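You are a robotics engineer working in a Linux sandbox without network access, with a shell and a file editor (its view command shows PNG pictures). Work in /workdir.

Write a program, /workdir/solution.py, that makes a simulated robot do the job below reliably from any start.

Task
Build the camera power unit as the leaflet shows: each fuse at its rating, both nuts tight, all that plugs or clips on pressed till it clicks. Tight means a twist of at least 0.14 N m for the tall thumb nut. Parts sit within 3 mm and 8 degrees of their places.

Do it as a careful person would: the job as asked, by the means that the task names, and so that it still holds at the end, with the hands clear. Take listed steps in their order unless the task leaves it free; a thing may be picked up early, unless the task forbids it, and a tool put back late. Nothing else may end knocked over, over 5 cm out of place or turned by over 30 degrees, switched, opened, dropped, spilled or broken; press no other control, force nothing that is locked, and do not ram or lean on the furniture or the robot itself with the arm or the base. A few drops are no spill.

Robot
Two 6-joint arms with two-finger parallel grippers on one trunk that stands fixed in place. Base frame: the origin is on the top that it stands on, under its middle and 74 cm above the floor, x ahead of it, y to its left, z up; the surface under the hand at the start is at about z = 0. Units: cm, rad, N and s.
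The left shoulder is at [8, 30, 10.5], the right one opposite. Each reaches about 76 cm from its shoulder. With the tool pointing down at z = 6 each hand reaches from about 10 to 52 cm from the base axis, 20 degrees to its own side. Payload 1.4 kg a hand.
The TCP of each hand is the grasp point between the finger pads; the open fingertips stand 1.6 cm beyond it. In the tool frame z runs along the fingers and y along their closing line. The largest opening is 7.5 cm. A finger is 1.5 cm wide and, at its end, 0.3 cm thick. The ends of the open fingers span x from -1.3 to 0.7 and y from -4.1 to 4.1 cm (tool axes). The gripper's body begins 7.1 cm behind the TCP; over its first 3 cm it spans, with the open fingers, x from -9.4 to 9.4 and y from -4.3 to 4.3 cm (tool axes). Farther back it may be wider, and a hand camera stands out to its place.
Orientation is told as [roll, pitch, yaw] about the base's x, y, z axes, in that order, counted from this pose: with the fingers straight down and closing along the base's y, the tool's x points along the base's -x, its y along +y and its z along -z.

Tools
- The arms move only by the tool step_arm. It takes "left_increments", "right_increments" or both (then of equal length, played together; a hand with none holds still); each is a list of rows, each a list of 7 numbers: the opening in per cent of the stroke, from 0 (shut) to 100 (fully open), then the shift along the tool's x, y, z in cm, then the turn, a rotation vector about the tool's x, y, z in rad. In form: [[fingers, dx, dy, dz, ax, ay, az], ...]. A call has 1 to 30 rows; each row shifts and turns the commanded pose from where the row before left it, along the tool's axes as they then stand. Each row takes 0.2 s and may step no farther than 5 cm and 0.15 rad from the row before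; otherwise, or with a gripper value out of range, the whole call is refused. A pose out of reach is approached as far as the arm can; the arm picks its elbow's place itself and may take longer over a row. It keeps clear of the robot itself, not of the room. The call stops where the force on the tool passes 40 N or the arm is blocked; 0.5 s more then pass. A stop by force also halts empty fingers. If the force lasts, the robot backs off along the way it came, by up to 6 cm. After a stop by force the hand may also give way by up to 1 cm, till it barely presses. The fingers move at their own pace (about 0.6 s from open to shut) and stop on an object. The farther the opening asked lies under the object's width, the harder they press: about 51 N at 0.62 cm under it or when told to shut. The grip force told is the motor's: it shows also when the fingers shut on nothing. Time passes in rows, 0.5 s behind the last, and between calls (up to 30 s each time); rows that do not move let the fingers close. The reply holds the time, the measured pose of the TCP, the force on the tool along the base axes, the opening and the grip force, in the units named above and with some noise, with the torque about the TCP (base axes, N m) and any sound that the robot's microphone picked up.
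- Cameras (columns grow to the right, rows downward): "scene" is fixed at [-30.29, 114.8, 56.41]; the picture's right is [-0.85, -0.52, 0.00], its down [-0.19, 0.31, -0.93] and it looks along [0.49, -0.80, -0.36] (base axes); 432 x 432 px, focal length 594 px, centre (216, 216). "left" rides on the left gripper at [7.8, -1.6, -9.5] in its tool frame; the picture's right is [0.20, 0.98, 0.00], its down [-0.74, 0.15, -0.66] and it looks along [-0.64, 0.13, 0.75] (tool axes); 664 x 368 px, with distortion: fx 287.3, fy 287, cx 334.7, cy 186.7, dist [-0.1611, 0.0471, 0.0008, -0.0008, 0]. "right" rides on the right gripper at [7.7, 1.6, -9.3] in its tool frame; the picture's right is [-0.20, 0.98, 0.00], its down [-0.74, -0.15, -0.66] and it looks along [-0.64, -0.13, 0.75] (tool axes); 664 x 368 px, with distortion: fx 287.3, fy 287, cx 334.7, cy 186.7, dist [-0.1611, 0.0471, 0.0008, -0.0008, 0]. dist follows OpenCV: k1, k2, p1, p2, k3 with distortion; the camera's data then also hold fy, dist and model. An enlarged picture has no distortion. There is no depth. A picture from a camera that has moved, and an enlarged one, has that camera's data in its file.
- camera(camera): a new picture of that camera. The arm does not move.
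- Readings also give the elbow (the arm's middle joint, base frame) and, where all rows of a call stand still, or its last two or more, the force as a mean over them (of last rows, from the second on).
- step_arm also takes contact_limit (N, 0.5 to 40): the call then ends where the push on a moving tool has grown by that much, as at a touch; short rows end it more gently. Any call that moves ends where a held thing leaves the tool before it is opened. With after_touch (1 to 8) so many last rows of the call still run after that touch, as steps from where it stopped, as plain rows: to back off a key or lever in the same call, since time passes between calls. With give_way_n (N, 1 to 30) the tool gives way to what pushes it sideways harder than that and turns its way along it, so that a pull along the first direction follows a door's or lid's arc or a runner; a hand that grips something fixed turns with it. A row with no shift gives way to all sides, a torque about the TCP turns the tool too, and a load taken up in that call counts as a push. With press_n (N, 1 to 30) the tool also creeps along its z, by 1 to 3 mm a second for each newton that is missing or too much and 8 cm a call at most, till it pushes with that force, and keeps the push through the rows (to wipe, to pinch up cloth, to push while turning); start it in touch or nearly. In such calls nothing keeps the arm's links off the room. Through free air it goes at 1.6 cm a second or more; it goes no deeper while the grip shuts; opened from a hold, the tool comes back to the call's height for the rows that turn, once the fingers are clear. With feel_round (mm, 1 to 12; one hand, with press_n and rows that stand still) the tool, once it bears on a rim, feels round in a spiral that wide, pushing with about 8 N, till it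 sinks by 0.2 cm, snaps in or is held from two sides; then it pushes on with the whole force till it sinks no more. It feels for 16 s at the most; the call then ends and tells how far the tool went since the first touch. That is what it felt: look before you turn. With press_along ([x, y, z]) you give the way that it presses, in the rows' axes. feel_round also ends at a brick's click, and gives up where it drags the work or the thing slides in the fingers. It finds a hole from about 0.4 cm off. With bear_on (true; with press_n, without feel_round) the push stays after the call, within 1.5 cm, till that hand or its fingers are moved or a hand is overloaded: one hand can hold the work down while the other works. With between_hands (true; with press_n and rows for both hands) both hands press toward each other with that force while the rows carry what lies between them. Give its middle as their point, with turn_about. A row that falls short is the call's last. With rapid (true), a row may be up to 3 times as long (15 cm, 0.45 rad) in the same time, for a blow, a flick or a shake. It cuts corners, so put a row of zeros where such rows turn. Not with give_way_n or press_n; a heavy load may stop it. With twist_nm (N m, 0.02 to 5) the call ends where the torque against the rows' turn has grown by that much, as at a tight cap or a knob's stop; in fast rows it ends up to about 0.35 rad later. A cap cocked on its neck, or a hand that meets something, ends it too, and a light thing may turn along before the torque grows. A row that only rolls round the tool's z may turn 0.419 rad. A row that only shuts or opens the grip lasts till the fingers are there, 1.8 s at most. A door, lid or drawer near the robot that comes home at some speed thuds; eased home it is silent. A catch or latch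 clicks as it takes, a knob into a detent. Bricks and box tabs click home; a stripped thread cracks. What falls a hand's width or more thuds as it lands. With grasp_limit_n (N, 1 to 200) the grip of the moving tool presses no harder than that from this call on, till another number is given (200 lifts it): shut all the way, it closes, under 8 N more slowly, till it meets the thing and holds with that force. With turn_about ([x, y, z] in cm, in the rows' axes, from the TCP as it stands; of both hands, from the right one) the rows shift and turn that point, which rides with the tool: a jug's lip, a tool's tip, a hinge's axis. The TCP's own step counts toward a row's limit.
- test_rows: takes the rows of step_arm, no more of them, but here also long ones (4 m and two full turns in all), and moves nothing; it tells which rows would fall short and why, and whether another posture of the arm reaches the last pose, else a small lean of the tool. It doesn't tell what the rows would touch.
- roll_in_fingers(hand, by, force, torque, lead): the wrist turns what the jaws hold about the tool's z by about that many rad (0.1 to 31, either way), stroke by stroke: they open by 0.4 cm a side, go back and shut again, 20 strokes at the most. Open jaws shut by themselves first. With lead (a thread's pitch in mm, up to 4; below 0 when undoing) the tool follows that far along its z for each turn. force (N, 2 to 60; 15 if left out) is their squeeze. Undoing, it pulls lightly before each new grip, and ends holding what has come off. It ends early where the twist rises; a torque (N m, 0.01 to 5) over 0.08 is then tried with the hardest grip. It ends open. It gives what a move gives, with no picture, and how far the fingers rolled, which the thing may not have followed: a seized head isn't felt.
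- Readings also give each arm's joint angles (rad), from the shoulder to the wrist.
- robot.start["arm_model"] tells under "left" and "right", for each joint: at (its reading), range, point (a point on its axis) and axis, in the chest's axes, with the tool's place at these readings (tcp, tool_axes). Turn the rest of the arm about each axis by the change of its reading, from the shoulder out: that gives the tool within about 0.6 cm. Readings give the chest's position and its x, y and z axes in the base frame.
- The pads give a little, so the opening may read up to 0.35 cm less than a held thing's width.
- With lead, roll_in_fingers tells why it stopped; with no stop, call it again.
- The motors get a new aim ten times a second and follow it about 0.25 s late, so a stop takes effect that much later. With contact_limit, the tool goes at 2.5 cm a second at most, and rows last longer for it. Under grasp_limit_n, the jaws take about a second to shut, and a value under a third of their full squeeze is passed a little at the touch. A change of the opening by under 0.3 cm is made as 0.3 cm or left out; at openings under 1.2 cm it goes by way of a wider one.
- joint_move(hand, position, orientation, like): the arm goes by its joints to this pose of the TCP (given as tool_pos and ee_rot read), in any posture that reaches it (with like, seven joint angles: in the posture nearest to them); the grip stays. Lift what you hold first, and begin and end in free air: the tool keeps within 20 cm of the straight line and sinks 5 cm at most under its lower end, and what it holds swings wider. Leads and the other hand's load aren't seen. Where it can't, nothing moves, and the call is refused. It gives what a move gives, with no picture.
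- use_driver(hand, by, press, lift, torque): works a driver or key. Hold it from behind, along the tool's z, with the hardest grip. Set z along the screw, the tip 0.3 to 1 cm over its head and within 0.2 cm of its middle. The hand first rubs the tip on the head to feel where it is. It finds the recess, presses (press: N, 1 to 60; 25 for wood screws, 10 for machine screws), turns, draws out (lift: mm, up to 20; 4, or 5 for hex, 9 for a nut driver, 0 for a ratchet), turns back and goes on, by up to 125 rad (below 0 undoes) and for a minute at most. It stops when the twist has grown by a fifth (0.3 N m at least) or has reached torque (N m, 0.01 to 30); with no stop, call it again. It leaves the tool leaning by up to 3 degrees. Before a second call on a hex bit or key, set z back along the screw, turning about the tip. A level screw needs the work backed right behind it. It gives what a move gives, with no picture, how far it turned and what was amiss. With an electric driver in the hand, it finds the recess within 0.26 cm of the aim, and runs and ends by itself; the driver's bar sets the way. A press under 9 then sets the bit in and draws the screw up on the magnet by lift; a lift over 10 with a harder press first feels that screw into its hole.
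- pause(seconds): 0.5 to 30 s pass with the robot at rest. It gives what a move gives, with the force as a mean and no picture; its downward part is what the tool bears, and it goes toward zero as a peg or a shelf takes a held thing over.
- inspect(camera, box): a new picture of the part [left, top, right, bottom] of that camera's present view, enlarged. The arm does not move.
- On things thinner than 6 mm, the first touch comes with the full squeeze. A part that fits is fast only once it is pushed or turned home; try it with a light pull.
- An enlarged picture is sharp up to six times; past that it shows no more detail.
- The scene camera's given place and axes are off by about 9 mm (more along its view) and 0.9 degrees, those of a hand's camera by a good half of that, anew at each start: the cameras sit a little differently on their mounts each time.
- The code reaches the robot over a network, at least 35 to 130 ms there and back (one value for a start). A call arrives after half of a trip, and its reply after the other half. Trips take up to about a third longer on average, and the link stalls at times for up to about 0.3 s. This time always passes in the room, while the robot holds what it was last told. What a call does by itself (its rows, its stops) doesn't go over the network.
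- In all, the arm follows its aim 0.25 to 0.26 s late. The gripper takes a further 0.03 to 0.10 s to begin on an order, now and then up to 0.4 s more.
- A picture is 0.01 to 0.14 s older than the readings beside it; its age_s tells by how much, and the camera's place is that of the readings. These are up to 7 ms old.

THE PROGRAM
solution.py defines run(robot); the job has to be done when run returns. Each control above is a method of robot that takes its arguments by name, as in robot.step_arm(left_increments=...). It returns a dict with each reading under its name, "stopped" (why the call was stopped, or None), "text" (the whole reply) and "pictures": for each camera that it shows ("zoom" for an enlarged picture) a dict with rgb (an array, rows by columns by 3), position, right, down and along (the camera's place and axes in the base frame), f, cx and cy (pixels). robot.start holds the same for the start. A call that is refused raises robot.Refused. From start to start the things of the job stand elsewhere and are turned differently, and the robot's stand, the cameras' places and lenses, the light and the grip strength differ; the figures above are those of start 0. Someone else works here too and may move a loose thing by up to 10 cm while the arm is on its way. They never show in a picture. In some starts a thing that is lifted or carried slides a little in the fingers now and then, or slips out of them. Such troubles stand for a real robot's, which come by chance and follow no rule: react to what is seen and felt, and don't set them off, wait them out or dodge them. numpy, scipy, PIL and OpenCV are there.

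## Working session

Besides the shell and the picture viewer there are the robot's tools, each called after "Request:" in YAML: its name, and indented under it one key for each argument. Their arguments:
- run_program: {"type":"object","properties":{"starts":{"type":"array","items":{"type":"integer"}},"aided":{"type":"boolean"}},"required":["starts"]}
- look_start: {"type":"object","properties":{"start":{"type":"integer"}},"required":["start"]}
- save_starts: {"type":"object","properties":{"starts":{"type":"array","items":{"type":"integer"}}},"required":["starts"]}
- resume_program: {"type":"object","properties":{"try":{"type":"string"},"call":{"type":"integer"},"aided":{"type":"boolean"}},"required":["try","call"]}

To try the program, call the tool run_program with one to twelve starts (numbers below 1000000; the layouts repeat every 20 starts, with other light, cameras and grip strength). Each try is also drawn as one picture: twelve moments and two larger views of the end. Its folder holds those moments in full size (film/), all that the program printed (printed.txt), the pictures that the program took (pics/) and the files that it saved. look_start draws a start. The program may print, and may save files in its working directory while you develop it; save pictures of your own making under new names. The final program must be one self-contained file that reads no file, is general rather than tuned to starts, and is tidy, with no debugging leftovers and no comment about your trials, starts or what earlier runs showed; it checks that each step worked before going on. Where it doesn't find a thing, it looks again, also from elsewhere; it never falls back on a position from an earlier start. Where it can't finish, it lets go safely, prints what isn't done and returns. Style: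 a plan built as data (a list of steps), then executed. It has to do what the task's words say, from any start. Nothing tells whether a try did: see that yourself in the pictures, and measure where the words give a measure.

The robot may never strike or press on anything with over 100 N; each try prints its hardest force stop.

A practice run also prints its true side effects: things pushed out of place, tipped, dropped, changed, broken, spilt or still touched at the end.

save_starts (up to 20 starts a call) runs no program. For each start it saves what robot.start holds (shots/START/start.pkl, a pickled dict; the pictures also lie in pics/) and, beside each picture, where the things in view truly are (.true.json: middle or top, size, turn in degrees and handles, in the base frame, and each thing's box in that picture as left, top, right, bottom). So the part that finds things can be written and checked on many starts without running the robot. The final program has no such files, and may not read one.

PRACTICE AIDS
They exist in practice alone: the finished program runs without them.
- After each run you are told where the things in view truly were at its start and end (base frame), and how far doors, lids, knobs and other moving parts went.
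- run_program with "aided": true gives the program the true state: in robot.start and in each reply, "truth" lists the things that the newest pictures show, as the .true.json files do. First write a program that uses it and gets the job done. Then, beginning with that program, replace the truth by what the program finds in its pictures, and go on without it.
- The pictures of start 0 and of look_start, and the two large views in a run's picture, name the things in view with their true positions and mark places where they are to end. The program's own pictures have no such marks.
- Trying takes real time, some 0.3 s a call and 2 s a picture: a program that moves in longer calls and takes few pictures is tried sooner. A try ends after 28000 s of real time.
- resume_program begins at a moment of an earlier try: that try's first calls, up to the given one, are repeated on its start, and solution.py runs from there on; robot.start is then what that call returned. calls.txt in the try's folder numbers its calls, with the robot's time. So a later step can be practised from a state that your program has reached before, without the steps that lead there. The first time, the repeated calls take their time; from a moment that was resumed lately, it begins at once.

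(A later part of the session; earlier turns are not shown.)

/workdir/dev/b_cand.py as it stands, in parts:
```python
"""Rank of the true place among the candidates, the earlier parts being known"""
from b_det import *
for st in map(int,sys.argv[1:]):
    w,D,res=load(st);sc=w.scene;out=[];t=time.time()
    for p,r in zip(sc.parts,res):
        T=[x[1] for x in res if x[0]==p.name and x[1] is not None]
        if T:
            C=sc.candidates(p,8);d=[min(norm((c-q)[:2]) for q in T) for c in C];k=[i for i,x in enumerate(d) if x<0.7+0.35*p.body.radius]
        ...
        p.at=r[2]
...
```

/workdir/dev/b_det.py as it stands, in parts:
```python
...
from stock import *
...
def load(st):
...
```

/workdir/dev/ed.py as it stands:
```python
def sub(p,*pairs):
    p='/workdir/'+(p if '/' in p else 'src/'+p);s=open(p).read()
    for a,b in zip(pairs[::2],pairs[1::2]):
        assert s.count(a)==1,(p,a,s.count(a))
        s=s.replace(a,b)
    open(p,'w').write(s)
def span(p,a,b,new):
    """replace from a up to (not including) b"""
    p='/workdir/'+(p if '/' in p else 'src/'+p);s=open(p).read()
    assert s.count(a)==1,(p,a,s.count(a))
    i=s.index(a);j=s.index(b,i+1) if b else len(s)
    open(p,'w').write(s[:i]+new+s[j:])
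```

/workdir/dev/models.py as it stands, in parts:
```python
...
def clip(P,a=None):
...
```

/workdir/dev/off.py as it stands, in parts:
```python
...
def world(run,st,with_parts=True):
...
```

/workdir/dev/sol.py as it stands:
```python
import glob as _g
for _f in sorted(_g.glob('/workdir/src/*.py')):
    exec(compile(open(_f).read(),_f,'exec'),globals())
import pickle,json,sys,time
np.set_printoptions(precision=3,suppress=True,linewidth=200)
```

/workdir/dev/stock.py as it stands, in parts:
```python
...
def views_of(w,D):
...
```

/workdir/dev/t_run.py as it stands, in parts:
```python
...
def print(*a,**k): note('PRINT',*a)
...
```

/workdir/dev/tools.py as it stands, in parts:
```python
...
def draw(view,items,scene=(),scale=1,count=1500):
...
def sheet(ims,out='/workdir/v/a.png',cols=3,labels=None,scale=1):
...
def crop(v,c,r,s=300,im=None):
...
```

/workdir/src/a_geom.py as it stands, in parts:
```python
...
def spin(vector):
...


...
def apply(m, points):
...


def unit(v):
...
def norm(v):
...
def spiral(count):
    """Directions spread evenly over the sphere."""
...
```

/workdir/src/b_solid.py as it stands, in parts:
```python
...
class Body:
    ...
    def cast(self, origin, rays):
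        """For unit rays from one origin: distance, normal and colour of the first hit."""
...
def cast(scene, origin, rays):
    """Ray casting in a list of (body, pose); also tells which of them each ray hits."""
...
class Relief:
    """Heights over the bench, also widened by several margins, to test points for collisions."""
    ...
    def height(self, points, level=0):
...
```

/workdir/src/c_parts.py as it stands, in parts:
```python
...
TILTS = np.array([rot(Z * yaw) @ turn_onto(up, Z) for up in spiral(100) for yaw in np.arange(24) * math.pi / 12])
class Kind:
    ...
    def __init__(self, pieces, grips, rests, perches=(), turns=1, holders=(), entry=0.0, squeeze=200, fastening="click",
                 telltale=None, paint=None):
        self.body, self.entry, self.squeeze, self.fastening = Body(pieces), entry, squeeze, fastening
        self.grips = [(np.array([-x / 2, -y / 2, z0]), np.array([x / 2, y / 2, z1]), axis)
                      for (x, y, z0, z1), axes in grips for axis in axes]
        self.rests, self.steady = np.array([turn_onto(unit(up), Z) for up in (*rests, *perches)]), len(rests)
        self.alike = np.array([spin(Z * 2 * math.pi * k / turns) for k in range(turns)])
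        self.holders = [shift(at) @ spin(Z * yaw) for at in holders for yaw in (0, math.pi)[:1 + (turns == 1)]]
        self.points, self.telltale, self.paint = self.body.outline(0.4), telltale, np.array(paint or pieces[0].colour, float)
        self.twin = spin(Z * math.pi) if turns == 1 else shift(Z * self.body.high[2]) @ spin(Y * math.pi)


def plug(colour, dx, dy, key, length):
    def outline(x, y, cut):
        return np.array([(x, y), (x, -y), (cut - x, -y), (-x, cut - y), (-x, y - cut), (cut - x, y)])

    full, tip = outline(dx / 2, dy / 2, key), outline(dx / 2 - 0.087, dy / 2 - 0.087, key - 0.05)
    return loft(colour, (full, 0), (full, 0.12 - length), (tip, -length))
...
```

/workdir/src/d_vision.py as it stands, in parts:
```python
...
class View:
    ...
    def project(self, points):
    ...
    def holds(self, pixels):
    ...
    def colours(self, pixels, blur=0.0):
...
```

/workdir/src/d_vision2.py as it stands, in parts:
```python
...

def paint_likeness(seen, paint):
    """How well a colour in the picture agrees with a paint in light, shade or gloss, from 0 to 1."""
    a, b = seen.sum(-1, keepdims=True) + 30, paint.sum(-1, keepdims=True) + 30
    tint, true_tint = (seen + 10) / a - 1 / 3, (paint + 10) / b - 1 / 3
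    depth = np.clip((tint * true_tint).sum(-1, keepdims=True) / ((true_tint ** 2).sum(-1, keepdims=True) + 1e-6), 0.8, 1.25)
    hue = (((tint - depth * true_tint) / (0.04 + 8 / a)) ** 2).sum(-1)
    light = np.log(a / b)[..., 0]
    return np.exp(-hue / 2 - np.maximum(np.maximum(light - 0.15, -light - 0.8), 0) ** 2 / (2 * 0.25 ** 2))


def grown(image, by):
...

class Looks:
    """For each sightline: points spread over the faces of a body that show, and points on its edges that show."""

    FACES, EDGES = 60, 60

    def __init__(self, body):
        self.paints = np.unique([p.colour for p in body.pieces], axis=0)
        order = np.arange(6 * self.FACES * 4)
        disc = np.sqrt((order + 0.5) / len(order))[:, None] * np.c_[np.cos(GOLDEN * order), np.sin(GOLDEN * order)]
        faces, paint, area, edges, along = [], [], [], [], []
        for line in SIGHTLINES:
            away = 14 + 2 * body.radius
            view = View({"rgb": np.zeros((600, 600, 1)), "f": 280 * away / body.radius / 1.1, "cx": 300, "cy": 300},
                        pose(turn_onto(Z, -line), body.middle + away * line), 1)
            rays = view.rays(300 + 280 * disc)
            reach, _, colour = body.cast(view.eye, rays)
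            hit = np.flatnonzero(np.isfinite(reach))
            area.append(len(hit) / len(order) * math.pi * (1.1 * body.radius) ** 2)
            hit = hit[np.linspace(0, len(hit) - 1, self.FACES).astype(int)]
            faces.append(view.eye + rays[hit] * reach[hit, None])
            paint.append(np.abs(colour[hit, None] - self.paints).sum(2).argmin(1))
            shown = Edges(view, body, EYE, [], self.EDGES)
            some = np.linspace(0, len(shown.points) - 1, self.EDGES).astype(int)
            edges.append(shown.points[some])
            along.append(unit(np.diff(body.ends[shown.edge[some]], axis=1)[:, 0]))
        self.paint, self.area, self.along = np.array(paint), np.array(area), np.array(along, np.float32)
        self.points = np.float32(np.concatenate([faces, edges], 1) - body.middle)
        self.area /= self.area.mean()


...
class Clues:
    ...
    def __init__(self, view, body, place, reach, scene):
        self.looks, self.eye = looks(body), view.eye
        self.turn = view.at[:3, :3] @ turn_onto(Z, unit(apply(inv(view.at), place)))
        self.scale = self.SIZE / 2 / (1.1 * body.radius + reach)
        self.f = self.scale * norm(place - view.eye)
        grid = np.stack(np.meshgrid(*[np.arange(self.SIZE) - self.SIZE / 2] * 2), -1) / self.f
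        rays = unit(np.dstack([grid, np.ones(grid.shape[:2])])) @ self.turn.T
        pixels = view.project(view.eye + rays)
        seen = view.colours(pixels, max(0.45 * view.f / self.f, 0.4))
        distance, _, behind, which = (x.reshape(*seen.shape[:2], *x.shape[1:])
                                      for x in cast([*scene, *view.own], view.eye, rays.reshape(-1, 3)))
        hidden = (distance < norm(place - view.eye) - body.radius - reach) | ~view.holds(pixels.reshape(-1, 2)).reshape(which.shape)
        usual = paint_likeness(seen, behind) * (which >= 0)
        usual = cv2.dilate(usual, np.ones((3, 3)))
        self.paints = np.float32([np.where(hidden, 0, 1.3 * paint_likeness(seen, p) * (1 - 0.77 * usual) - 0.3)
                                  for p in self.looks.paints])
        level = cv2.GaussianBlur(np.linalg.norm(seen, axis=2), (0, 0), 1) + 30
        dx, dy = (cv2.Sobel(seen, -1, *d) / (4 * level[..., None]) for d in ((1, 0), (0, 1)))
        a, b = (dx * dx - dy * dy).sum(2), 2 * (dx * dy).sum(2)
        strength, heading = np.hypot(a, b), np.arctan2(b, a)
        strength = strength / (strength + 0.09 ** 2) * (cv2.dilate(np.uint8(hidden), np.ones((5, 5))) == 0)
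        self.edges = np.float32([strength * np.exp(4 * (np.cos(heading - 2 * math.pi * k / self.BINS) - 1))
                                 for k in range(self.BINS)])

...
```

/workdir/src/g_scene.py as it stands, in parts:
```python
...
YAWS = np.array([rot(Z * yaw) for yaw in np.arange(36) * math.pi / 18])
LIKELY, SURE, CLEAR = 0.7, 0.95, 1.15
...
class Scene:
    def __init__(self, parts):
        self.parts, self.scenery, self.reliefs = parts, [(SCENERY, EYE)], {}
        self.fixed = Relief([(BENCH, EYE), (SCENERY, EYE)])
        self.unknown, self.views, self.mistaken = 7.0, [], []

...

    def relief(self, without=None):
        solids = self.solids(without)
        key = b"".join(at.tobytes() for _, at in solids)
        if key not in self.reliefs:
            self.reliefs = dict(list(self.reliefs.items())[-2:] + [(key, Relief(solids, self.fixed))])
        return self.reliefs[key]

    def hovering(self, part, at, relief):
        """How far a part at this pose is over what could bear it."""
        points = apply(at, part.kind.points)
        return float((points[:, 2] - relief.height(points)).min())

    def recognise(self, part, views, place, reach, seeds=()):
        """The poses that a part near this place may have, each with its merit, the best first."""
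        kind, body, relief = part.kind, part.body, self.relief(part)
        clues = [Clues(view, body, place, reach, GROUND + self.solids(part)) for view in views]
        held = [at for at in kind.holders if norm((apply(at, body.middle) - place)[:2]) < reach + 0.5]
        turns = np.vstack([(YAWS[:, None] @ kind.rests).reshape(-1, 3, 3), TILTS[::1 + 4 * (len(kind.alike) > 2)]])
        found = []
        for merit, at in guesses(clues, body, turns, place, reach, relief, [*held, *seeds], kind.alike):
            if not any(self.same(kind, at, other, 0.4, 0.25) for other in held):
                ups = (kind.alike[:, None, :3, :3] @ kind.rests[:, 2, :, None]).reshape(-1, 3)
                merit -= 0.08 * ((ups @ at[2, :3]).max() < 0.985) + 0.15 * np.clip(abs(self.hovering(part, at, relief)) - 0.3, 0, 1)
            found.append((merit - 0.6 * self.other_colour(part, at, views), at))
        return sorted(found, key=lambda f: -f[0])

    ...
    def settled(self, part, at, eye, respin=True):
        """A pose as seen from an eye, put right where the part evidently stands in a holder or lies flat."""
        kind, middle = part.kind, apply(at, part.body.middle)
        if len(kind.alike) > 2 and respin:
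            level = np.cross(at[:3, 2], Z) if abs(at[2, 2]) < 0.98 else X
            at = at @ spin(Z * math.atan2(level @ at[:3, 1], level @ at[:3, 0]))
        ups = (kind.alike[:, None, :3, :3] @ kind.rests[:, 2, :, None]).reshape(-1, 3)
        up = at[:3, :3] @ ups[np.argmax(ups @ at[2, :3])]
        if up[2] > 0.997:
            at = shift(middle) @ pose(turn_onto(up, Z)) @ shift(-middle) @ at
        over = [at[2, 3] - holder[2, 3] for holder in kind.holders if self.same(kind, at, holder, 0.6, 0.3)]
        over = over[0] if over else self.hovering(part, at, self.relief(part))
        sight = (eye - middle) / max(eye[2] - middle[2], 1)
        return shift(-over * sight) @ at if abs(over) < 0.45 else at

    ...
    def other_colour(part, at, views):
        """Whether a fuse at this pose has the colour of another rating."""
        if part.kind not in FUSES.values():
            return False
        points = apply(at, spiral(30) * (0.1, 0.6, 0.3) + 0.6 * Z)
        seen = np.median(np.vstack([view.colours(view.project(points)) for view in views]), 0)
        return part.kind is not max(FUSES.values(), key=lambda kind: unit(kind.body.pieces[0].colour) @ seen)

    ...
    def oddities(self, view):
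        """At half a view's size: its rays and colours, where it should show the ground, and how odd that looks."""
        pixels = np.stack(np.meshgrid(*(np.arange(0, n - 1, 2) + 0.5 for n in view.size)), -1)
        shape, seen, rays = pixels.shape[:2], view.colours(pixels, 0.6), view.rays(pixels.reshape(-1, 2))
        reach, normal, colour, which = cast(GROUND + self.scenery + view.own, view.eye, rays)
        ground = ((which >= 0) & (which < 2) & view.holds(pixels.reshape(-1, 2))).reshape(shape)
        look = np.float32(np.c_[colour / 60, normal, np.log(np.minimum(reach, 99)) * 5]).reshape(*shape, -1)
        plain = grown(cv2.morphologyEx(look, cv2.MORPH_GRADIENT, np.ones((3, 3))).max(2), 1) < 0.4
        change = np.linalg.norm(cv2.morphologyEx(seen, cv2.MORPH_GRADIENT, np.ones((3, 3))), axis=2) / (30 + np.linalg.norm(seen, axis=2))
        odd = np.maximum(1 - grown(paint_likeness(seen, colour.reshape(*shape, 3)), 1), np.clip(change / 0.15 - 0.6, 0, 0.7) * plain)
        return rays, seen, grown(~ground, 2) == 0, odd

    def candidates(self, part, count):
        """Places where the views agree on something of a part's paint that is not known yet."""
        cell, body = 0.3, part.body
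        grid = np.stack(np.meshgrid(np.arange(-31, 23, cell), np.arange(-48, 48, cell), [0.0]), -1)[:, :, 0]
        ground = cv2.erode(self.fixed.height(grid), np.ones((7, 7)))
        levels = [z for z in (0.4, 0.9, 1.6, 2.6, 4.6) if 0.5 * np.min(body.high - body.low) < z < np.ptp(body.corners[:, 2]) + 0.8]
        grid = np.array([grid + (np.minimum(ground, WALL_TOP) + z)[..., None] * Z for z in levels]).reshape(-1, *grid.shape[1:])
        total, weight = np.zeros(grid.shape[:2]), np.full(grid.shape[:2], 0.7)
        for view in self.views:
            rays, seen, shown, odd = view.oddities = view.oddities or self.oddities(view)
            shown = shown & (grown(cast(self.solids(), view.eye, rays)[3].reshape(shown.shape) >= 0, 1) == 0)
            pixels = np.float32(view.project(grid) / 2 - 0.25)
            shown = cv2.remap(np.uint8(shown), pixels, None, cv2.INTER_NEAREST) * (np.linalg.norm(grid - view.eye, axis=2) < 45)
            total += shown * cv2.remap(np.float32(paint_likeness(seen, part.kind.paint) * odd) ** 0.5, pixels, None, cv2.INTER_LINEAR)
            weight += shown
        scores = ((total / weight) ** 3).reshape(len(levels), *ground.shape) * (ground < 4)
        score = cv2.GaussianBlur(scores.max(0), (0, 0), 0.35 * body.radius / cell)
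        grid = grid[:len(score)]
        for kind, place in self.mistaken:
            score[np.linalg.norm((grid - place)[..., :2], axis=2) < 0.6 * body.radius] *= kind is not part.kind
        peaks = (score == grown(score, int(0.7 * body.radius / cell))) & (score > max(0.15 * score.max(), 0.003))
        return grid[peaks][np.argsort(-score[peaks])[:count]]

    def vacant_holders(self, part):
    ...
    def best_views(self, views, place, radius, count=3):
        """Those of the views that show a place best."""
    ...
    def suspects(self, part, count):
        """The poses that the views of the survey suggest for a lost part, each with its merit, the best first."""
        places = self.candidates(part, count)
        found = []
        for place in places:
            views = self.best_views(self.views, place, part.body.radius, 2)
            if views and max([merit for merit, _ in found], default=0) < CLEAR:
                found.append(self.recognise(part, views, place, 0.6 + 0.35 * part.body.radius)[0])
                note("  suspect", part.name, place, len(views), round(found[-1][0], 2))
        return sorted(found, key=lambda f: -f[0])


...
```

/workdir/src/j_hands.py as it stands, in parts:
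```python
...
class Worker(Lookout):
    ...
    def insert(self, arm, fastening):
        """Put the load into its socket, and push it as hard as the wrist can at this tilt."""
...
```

```bash
cd /workdir/dev; python3 - <<'E'
from ed import *
sub('g_scene.py','cv2.GaussianBlur(scores.max(0), (0, 0)','cv2.GaussianBlur(np.float32(scores.max(0)), (0, 0)')
E
export OMP_NUM_THREADS=1; python3 b_cand.py $(seq 0 2 16) > /tmp/c0.txt 2>&1 & python3 b_cand.py $(seq 1 2 16) > /tmp/c1.txt 2>&1; wait; cat /tmp/c0.txt /tmp/c1.txt | cut -c1-260
```

```text
0 12 buzzer:1(0.4; [ 18. -30.])
2 11 battery clip:NONE(2.4; [ 17. -32.])
4 10 battery clip:NONE(2.2; [ 17. -31.])
6 10 supply module:NONE(5.7; [23. 31.]) buzzer:1(0.5; [-30.  48.]) battery clip:NONE(2.7; [  8. -27.])
8 9 fuse guard:NONE(3.3; [ -6. -26.]) relay:1(0.6; [12. -9.]) battery clip:NONE(2.5; [ 12. -33.])
10 12 battery clip:NONE(2.1; [ 12. -38.]) 2 A fuse:NONE(12.5; [-12. -20.])
12 12 buzzer:2(0.5; [ 12. -32.]) battery clip:NONE(2.1; [ 10. -32.])
14 13
16 11 supply module:NONE(3.4; [19. 28.]) battery clip:NONE(2.3; [ 11. -32.])
1 13 battery:NONE(2.8; [  6. -20.])
3 12 supply module:NONE(3.8; [20. 31.]) battery clip:NONE(2.1; [ 12. -26.]) 2 A fuse:NONE(16.3; [ 17. -11.])
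5 11 battery clip:NONE(2.1; [ 17. -37.])
7 11 battery clip:NONE(2.1; [ 16. -35.])
9 10 battery clip:NONE(2.2; [ 10. -29.]) 2 A fuse:NONE(8.9; [-16.   7.])
11 11
13 13 battery clip:NONE(2.2; [ 13. -36.])
15 12 battery clip:NONE(2.2; [ 15. -38.])
```

```bash
cd /workdir/dev; python3 - <<'E'
from ed import *
sub('g_scene.py','if 0.5 * np.min(body.high - body.low) < z','if 0.65 * np.min(body.high - body.low) < z','0.35 * body.radius / cell)','0.45 * body.radius / cell)',
'0.6 + 0.35 * part.body.radius)[0])','0.4 + 0.55 * part.body.radius)[0])',
'''        places = self.candidates(part, count)
''','''        places = list(self.candidates(part, count))
        places[1:1] = [place for place in (apply(at, part.body.middle) for at in self.vacant_holders(part) if at[0, 0] > 0)
                       if not any(kind is part.kind and norm(place - other) < 0.6 for kind, other in self.mistaken)]
''')
E
cat > b_det.py <<'E'
"""Offline benchmark of the stock-taking against stock/S.pkl"""
from stock import *
RUNS={**{s:17 for s in range(8)},**{s:18 for s in range(8,16)},16:19}
def load(st):
    w,V,D=world(RUNS[st],st,False);w.scene.views=views_of(w,D);return w,D,pickle.load(open(f'stock/{st}.pkl','rb'))
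if __name__=='__main__':
  for st in map(int,sys.argv[1:]):
    w,D,res=load(st);sc=w.scene;t=time.time();bad=[]
    for p in sc.parts:
        T=[r[1] for r in res if r[0]==p.name and r[1] is not None]
        F=sc.suspects(p,4);ok=[bool(T) and min(norm((apply(at,p.body.middle)-q)[:2]) for q in T)<0.8+0.2*p.body.radius for m,at in F]
        good=max([m for (m,at),o in zip(F,ok) if o],default=0);fake=max([(m,tuple(apply(at,p.body.middle).round().astype(int).tolist())) for (m,at),o in zip(F,ok) if not o],default=(0,0))
        if good<0.85 or fake[0]>0.7: bad.append(f'{p.name}: {good:.2f} vs {fake[0]:.2f} {fake[1]};')
        p.at=F[0][1] if F and F[0][0]>LIKELY else None
    print(st,round(time.time()-t),*bad,flush=True)
E
export OMP_NUM_THREADS=1; python3 b_det.py $(seq 0 2 16) > /tmp/c0.txt 2>&1 & python3 b_det.py $(seq 1 2 16) > /tmp/c1.txt 2>&1; wait; cat /tmp/c0.txt /tmp/c1.txt | cut -c1-300
```

```text
0 46 10 A fuse: 0.50 vs -0.17 (7, 39, 1); battery clip: 0.00 vs 0.76 (17, -30, 2);
2 38 3 A fuse: 0.40 vs -0.11 (12, -32, 2);
4 38 battery clip: 0.94 vs 0.75 (19, 13, 13);
6 34 relay: 0.59 vs 0.24 (14, 31, 3); supply module: 0.00 vs 1.06 (25, 31, 3); buzzer: 0.00 vs 1.19 (-30, 49, 1);
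8 38 supply module: 0.00 vs 1.14 (15, 32, 12); 3 A fuse: 0.78 vs -0.09 (0, 27, 2); battery clip: 0.89 vs 0.86 (18, 19, 9); 2 A fuse: 0.00 vs 1.18 (4, 33, 1);
10 36 10 A fuse: 0.43 vs 0.29 (-2, 32, 2); battery clip: 0.78 vs 0.91 (17, -18, 10); 2 A fuse: 0.80 vs 0.92 (14, -34, 2);
12 33 supply module: 0.00 vs 0.94 (20, 28, 10); 2 A fuse: 0.00 vs 1.34 (12, 27, 2);
14 29 battery: 0.77 vs 0.00 0; battery clip: 0.71 vs 0.57 (16, -6, 5);
16 31 supply module: 0.00 vs 0.87 (18, 23, 10); battery clip: 1.14 vs 0.75 (16, 30, 12); 2 A fuse: 0.00 vs 1.23 (13, 25, 1);
1 39 relay: 0.71 vs 0.19 (6, 27, 3); 10 A fuse: 0.73 vs -0.44 (-1, 19, 2); battery clip: 0.67 vs 0.95 (-23, 37, 10);
3 41 supply module: 0.00 vs 0.69 (25, 29, 3); 10 A fuse: 0.49 vs -0.25 (-1, 18, 2); battery clip: 1.05 vs 0.82 (21, 30, 5); 2 A fuse: 0.84 vs 1.06 (12, 27, 2);
5 37 battery clip: 0.51 vs 0.57 (17, -5, 5);
7 30 10 A fuse: 0.65 vs 0.39 (1, 32, 2); battery clip: 1.11 vs 0.74 (17, -4, 8);
9 34 10 A fuse: 0.64 vs -0.07 (-4, 27, 1);
11 28 battery clip: 0.99 vs 0.92 (18, 1, 13);
13 26 supply module: 0.00 vs 0.60 (18, 35, 7); battery clip: 0.71 vs 0.64 (19, 33, 3);
15 29 relay: 0.83 vs 0.25 (10, 31, 3); battery clip: 1.02 vs 0.78 (15, -23, 8);
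```

```bash
cd /workdir/dev; python3 - <<'E'
from ed import *
span('g_scene.py','    def relief(self','    def hovering','''    def relief(self, without=None, below=None):
        """The heights of all that is in the way, or of the parts on what is given as below."""
        solids, below = self.solids(without), below or self.fixed
        key = below, b"".join(at.tobytes() for _, at in solids)
        if key not in self.reliefs:
            self.reliefs = dict(list(self.reliefs.items())[-3:] + [(key, Relief(solids, below))])
        return self.reliefs[key]

''')
sub('g_scene.py','self.fixed = Relief([(BENCH, EYE), (SCENERY, EYE)])','self.bare, self.fixed = Relief([(BENCH, EYE)]), Relief([(BENCH, EYE), (SCENERY, EYE)])',
'part.kind, part.body, self.relief(part)\n','part.kind, part.body, self.relief(part, self.bare)\n',
'self.hovering(part, at, self.relief(part))','self.hovering(part, at, self.relief(part, self.bare))',
'''            found.append((merit - 0.6 * self.other_colour(part, at, views), at))''','''            merit -= 0.6 * (self.other_colour(part, at, views) or self.fixed.height(apply(at, body.middle)) > 8)
            found.append((merit, at))''',
'''        seen = np.median(np.vstack([view.colours(view.project(points)) for view in views]), 0)
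        return part.kind is not max(FUSES.values(), key=lambda kind: unit(kind.body.pieces[0].colour) @ seen)''',
'''        seen = np.vstack([view.colours(view.project(points)) for view in views])
        return part.kind is not max(FUSES.values(), key=lambda kind: paint_likeness(seen, kind.paint).mean() * (np.ptp(kind.paint) + 30))''',
'spiral(30) * (0.1, 0.6, 0.3) + 0.6 * Z','spiral(40) * (0.1, 0.8, 0.45) + 0.62 * Z',
'''        ground = cv2.erode(self.fixed.height(grid), np.ones((7, 7)))
''','''        ground = cv2.erode(self.fixed.height(grid), np.ones((7, 7)))
        within = (ground < 4) & ((((grid[..., :2] - (-4, 0)) / (27, 48)) ** 4).sum(2) < 1)
''','.reshape(len(levels), *ground.shape) * (ground < 4)','.reshape(len(levels), *ground.shape) * within')
E
export OMP_NUM_THREADS=1; python3 b_det.py $(seq 0 2 16) > /tmp/c0.txt 2>&1 & python3 b_det.py $(seq 1 2 16) > /tmp/c1.txt 2>&1; wait; cat /tmp/c0.txt /tmp/c1.txt | cut -c1-300
```

```text
0 43 battery clip: 0.00 vs 0.76 (17, -30, 2);
2 36
4 34
6 33 relay: 0.59 vs 0.24 (14, 31, 3); supply module: 0.00 vs 1.05 (26, 32, 8);
8 41 supply module: 0.00 vs 0.87 (14, 32, 8); 3 A fuse: 0.84 vs 0.27 (-1, 19, 2); battery clip: 0.89 vs 0.87 (22, 22, 4); 2 A fuse: 0.00 vs 1.16 (4, 33, 1);
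10 42 battery clip: 0.78 vs 0.86 (16, -18, 10); 2 A fuse: 0.85 vs 0.90 (14, -34, 2);
12 36 supply module: 0.00 vs 0.82 (24, 29, 5); 3 A fuse: 0.83 vs 0.19 (13, -29, 2); 2 A fuse: 0.00 vs 1.32 (13, 27, 1);
14 31 battery: 0.77 vs 0.00 0; battery clip: 0.70 vs 0.61 (17, -4, 3);
16 35
1 35 relay: 0.71 vs 0.19 (6, 27, 3); battery clip: 0.68 vs 0.56 (-12, 0, 4);
3 35 supply module: 0.69 vs 0.00 0; battery clip: 1.05 vs 0.83 (21, 30, 5); 2 A fuse: 0.84 vs 1.06 (12, 27, 2);
5 34 battery clip: 0.51 vs 0.62 (20, -6, 2);
7 25
9 32 10 A fuse: 0.58 vs -0.06 (-4, 27, 1);
11 33
13 30 supply module: 0.68 vs 0.00 0; battery clip: 0.70 vs 0.60 (19, 33, 3);
15 33 relay: 0.83 vs 0.24 (10, 31, 3); battery clip: 1.02 vs 0.77 (15, -23, 8);
```

```bash
cd /workdir/dev; rm -f ../v/*.png; cat > /tmp/a.py <<'E'
import sys;sys.path.insert(0,'/workdir/dev')
from b_det import *
ims=[];lab=[]
for st,name in [(6,'supply module'),(8,'supply module'),(12,'supply module'),(5,'battery clip'),(10,'battery clip')]:
    w,D,res=load(st);sc=w.scene
    for p,r in zip(sc.parts,res):
        if p.name==name: break
        p.at=r[2]
    C=sc.candidates(p,4);print(st,name,r[1],round(r[3],2),C.round(1).tolist())
    for v in sc.best_views(sc.views,r[1],p.body.radius,4):
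        im=draw(v,[(p.body,r[2])],scale=1,count=200)[::-1,::-1].copy()
        ims.append(crop(v,r[1],9,300,im));lab.append(f'{st} {v.eye.round()}')
    while len(ims)%4: ims.append(ims[-1]*0);lab.append('')
sheet(ims,cols=4,labels=lab)
E
python3 /tmp/a.py
```

```text
6 supply module [17.1 30.2  2.1] 0.84 [[21.5, 30.6, 2.6]]
8 supply module [ 9.6 34.1  2.3] 1.14 [[9.5, 35.4, 2.6]]
12 supply module [17.1 29.2  2.2] 0.67 [[18.8, 30.9, 2.6]]
5 battery clip [ 16.3 -34.9   1.7] 0.59 [[17.3, -36.0, 1.6], [16.4, -5.1, 1.6], [-7.0, -8.1, 3.1]]
10 battery clip [ 13.2 -35.9   1.8] 0.83 [[12.8, -37.8, 1.6], [17.3, -16.8, 1.6], [16.4, 11.1, 1.6], [16.7, 4.2, 1.6]]
```

View /workdir/v/a.png

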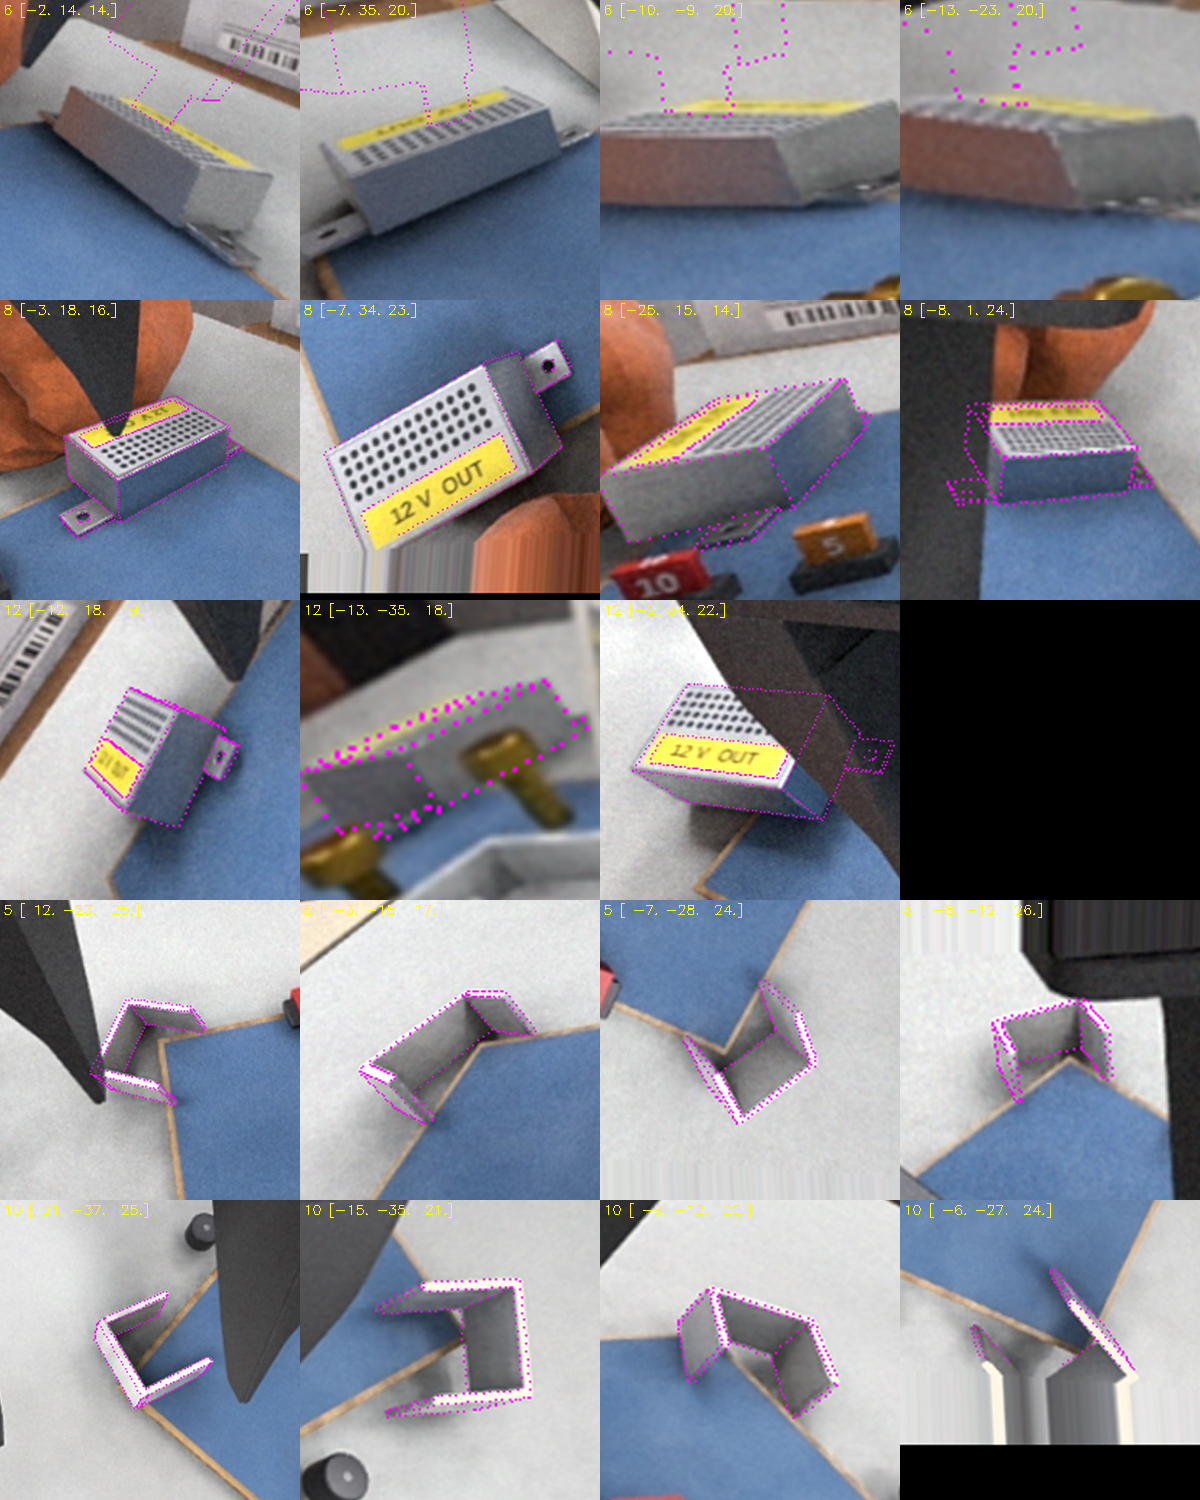

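```bash
cd /workdir/dev; python3 - <<'E'
from ed import *
sub('d_vision2.py','def paint_likeness(seen, paint):','def paint_likeness(seen, paint, shade=0.95):','-light - 0.8), 0)','-light - shade), 0)',
'distance, _, behind, which = (','distance, normal, behind, which = (',
'''        usual = paint_likeness(seen, behind) * (which >= 0)
        usual = cv2.dilate(usual, np.ones((3, 3)))
''','''        usual = as_expected(seen, behind, normal) * (which >= 0)
''','class Looks:','''def as_expected(seen, paint, normal):
    """How well a picture agrees with the painted faces that it should show, give or take a pixel."""
    return grown(paint_likeness(seen, paint, 0.95 - 0.6 * np.clip(normal[..., 2], 0, 1)), 1)


class Looks:''')
sub('g_scene.py','np.maximum(1 - grown(paint_likeness(seen, colour.reshape(*shape, 3)), 1), np.clip(change / 0.15 - 0.6, 0, 0.7) * plain)',
'np.maximum(1 - as_expected(seen, colour.reshape(seen.shape), normal.reshape(seen.shape)), np.clip(change / 0.15 - 0.6, 0, 0.7) * plain)',
'''        turns = np.vstack([(YAWS[:, None] @ kind.rests).reshape(-1, 3, 3), TILTS[::1 + 4 * (len(kind.alike) > 2)]])
''','''        tilts = TILTS[kind.lean(TILTS) < 0.15 + 2 / body.radius]
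        turns = np.vstack([(YAWS[:, None] @ kind.rests).reshape(-1, 3, 3), tilts[::1 + 4 * (len(kind.alike) > 2)]])
''','''                ups = (kind.alike[:, None, :3, :3] @ kind.rests[:, 2, :, None]).reshape(-1, 3)
                merit -= 0.08 * ((ups @ at[2, :3]).max() < 0.985) + 0.15 * np.clip(abs(self.hovering(part, at, relief)) - 0.3, 0, 1)
''','''                merit -= 0.08 * (kind.lean(at) > 0.17) + 0.15 * np.clip(abs(self.hovering(part, at, relief)) - 0.3, 0, 2)
                merit -= 0.15 * (apply(at, body.corners)[:, 2].min() > WALL_TOP)
''','''        ups = (kind.alike[:, None, :3, :3] @ kind.rests[:, 2, :, None]).reshape(-1, 3)
        up = at[:3, :3] @ ups[np.argmax(ups @ at[2, :3])]
''','''        up = at[:3, :3] @ kind.ups[np.argmax(kind.ups @ at[2, :3])]
''')
sub('c_parts.py','''spin(Y * math.pi)

''','''spin(Y * math.pi)
        self.ups = (self.alike[:, None, :3, :3] @ self.rests[:, 2, :, None]).reshape(-1, 3)

    def lean(self, at):
        """By how much poses lean from the nearest way in which the part lies on flat ground."""
        return np.arccos(np.minimum((at[..., 2, :3] @ self.ups.T).max(-1), 1))

''')
E
export OMP_NUM_THREADS=1; python3 b_det.py $(seq 0 2 16) > /tmp/c0.txt 2>&1 & python3 b_det.py $(seq 1 2 16) > /tmp/c1.txt 2>&1; wait; cat /tmp/c0.txt /tmp/c1.txt | cut -c1-300
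```

```text
0 40 buzzer: 1.64 vs 1.06 (18, -31, 1); battery clip: 0.00 vs 0.98 (17, -30, 2);
2 36 buzzer: 1.67 vs 1.07 (-22, 32, 1); 2 A fuse: 0.00 vs 1.37 (-22, 32, 2);
4 30
6 35 relay: 0.52 vs 0.45 (14, 29, 3); supply module: 0.00 vs 1.05 (26, 31, 3);
8 39 buzzer: 1.63 vs 0.85 (16, -32, 2);
10 41 2 A fuse: 0.80 vs 1.11 (17, -2, 1);
1 36 battery clip: 0.66 vs 1.14 (-28, 24, 3);
3 40 supply module: 0.73 vs 0.00 0; battery clip: 1.09 vs 0.74 (15, -14, 4); 2 A fuse: 0.92 vs 1.06 (17, -16, 1);
5 29 battery clip: 0.75 vs 0.63 (-10, -26, 4);
7 27
9 35 10 A fuse: 0.65 vs -0.01 (6, 39, 1); 2 A fuse: 0.88 vs 0.77 (17, -4, 1);
11 32
13 29 supply module: 0.71 vs 0.00 0; battery clip: 0.78 vs 0.65 (17, 3, 2);
15 34
```

```bash
cd /workdir/dev; rm -f ../v/*.png; cat > /tmp/a.py <<'E'
import sys;sys.path.insert(0,'/workdir/dev')
from b_det import *
ims=[];lab=[]
for st,c in [(7,(2,42,0)),(1,(0,42,0)),(3,(2,41,0)),(8,(10,41,0)),(10,(17,-2,0)),(2,(-22,30,0))]:
    w,D,res=load(st);sc=w.scene;c=np.array(c,float)
    vs=sorted([v for v in sc.views if v.holds(v.project(c[None]))[0] and cast(v.own,v.eye,unit(c-v.eye)[None])[3][0]<0],key=lambda v:norm(v.eye-c))
    for v in vs[:2]:
        im=draw(v,sc.scenery,scale=1,count=3000)[::-1,::-1].copy()
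        ims.append(crop(v,c,12,400,im));lab.append(f'{st} {v.eye.round()}')
sheet(ims,cols=4,labels=lab)
E
python3 /tmp/a.py
```

```text
(no output)
```

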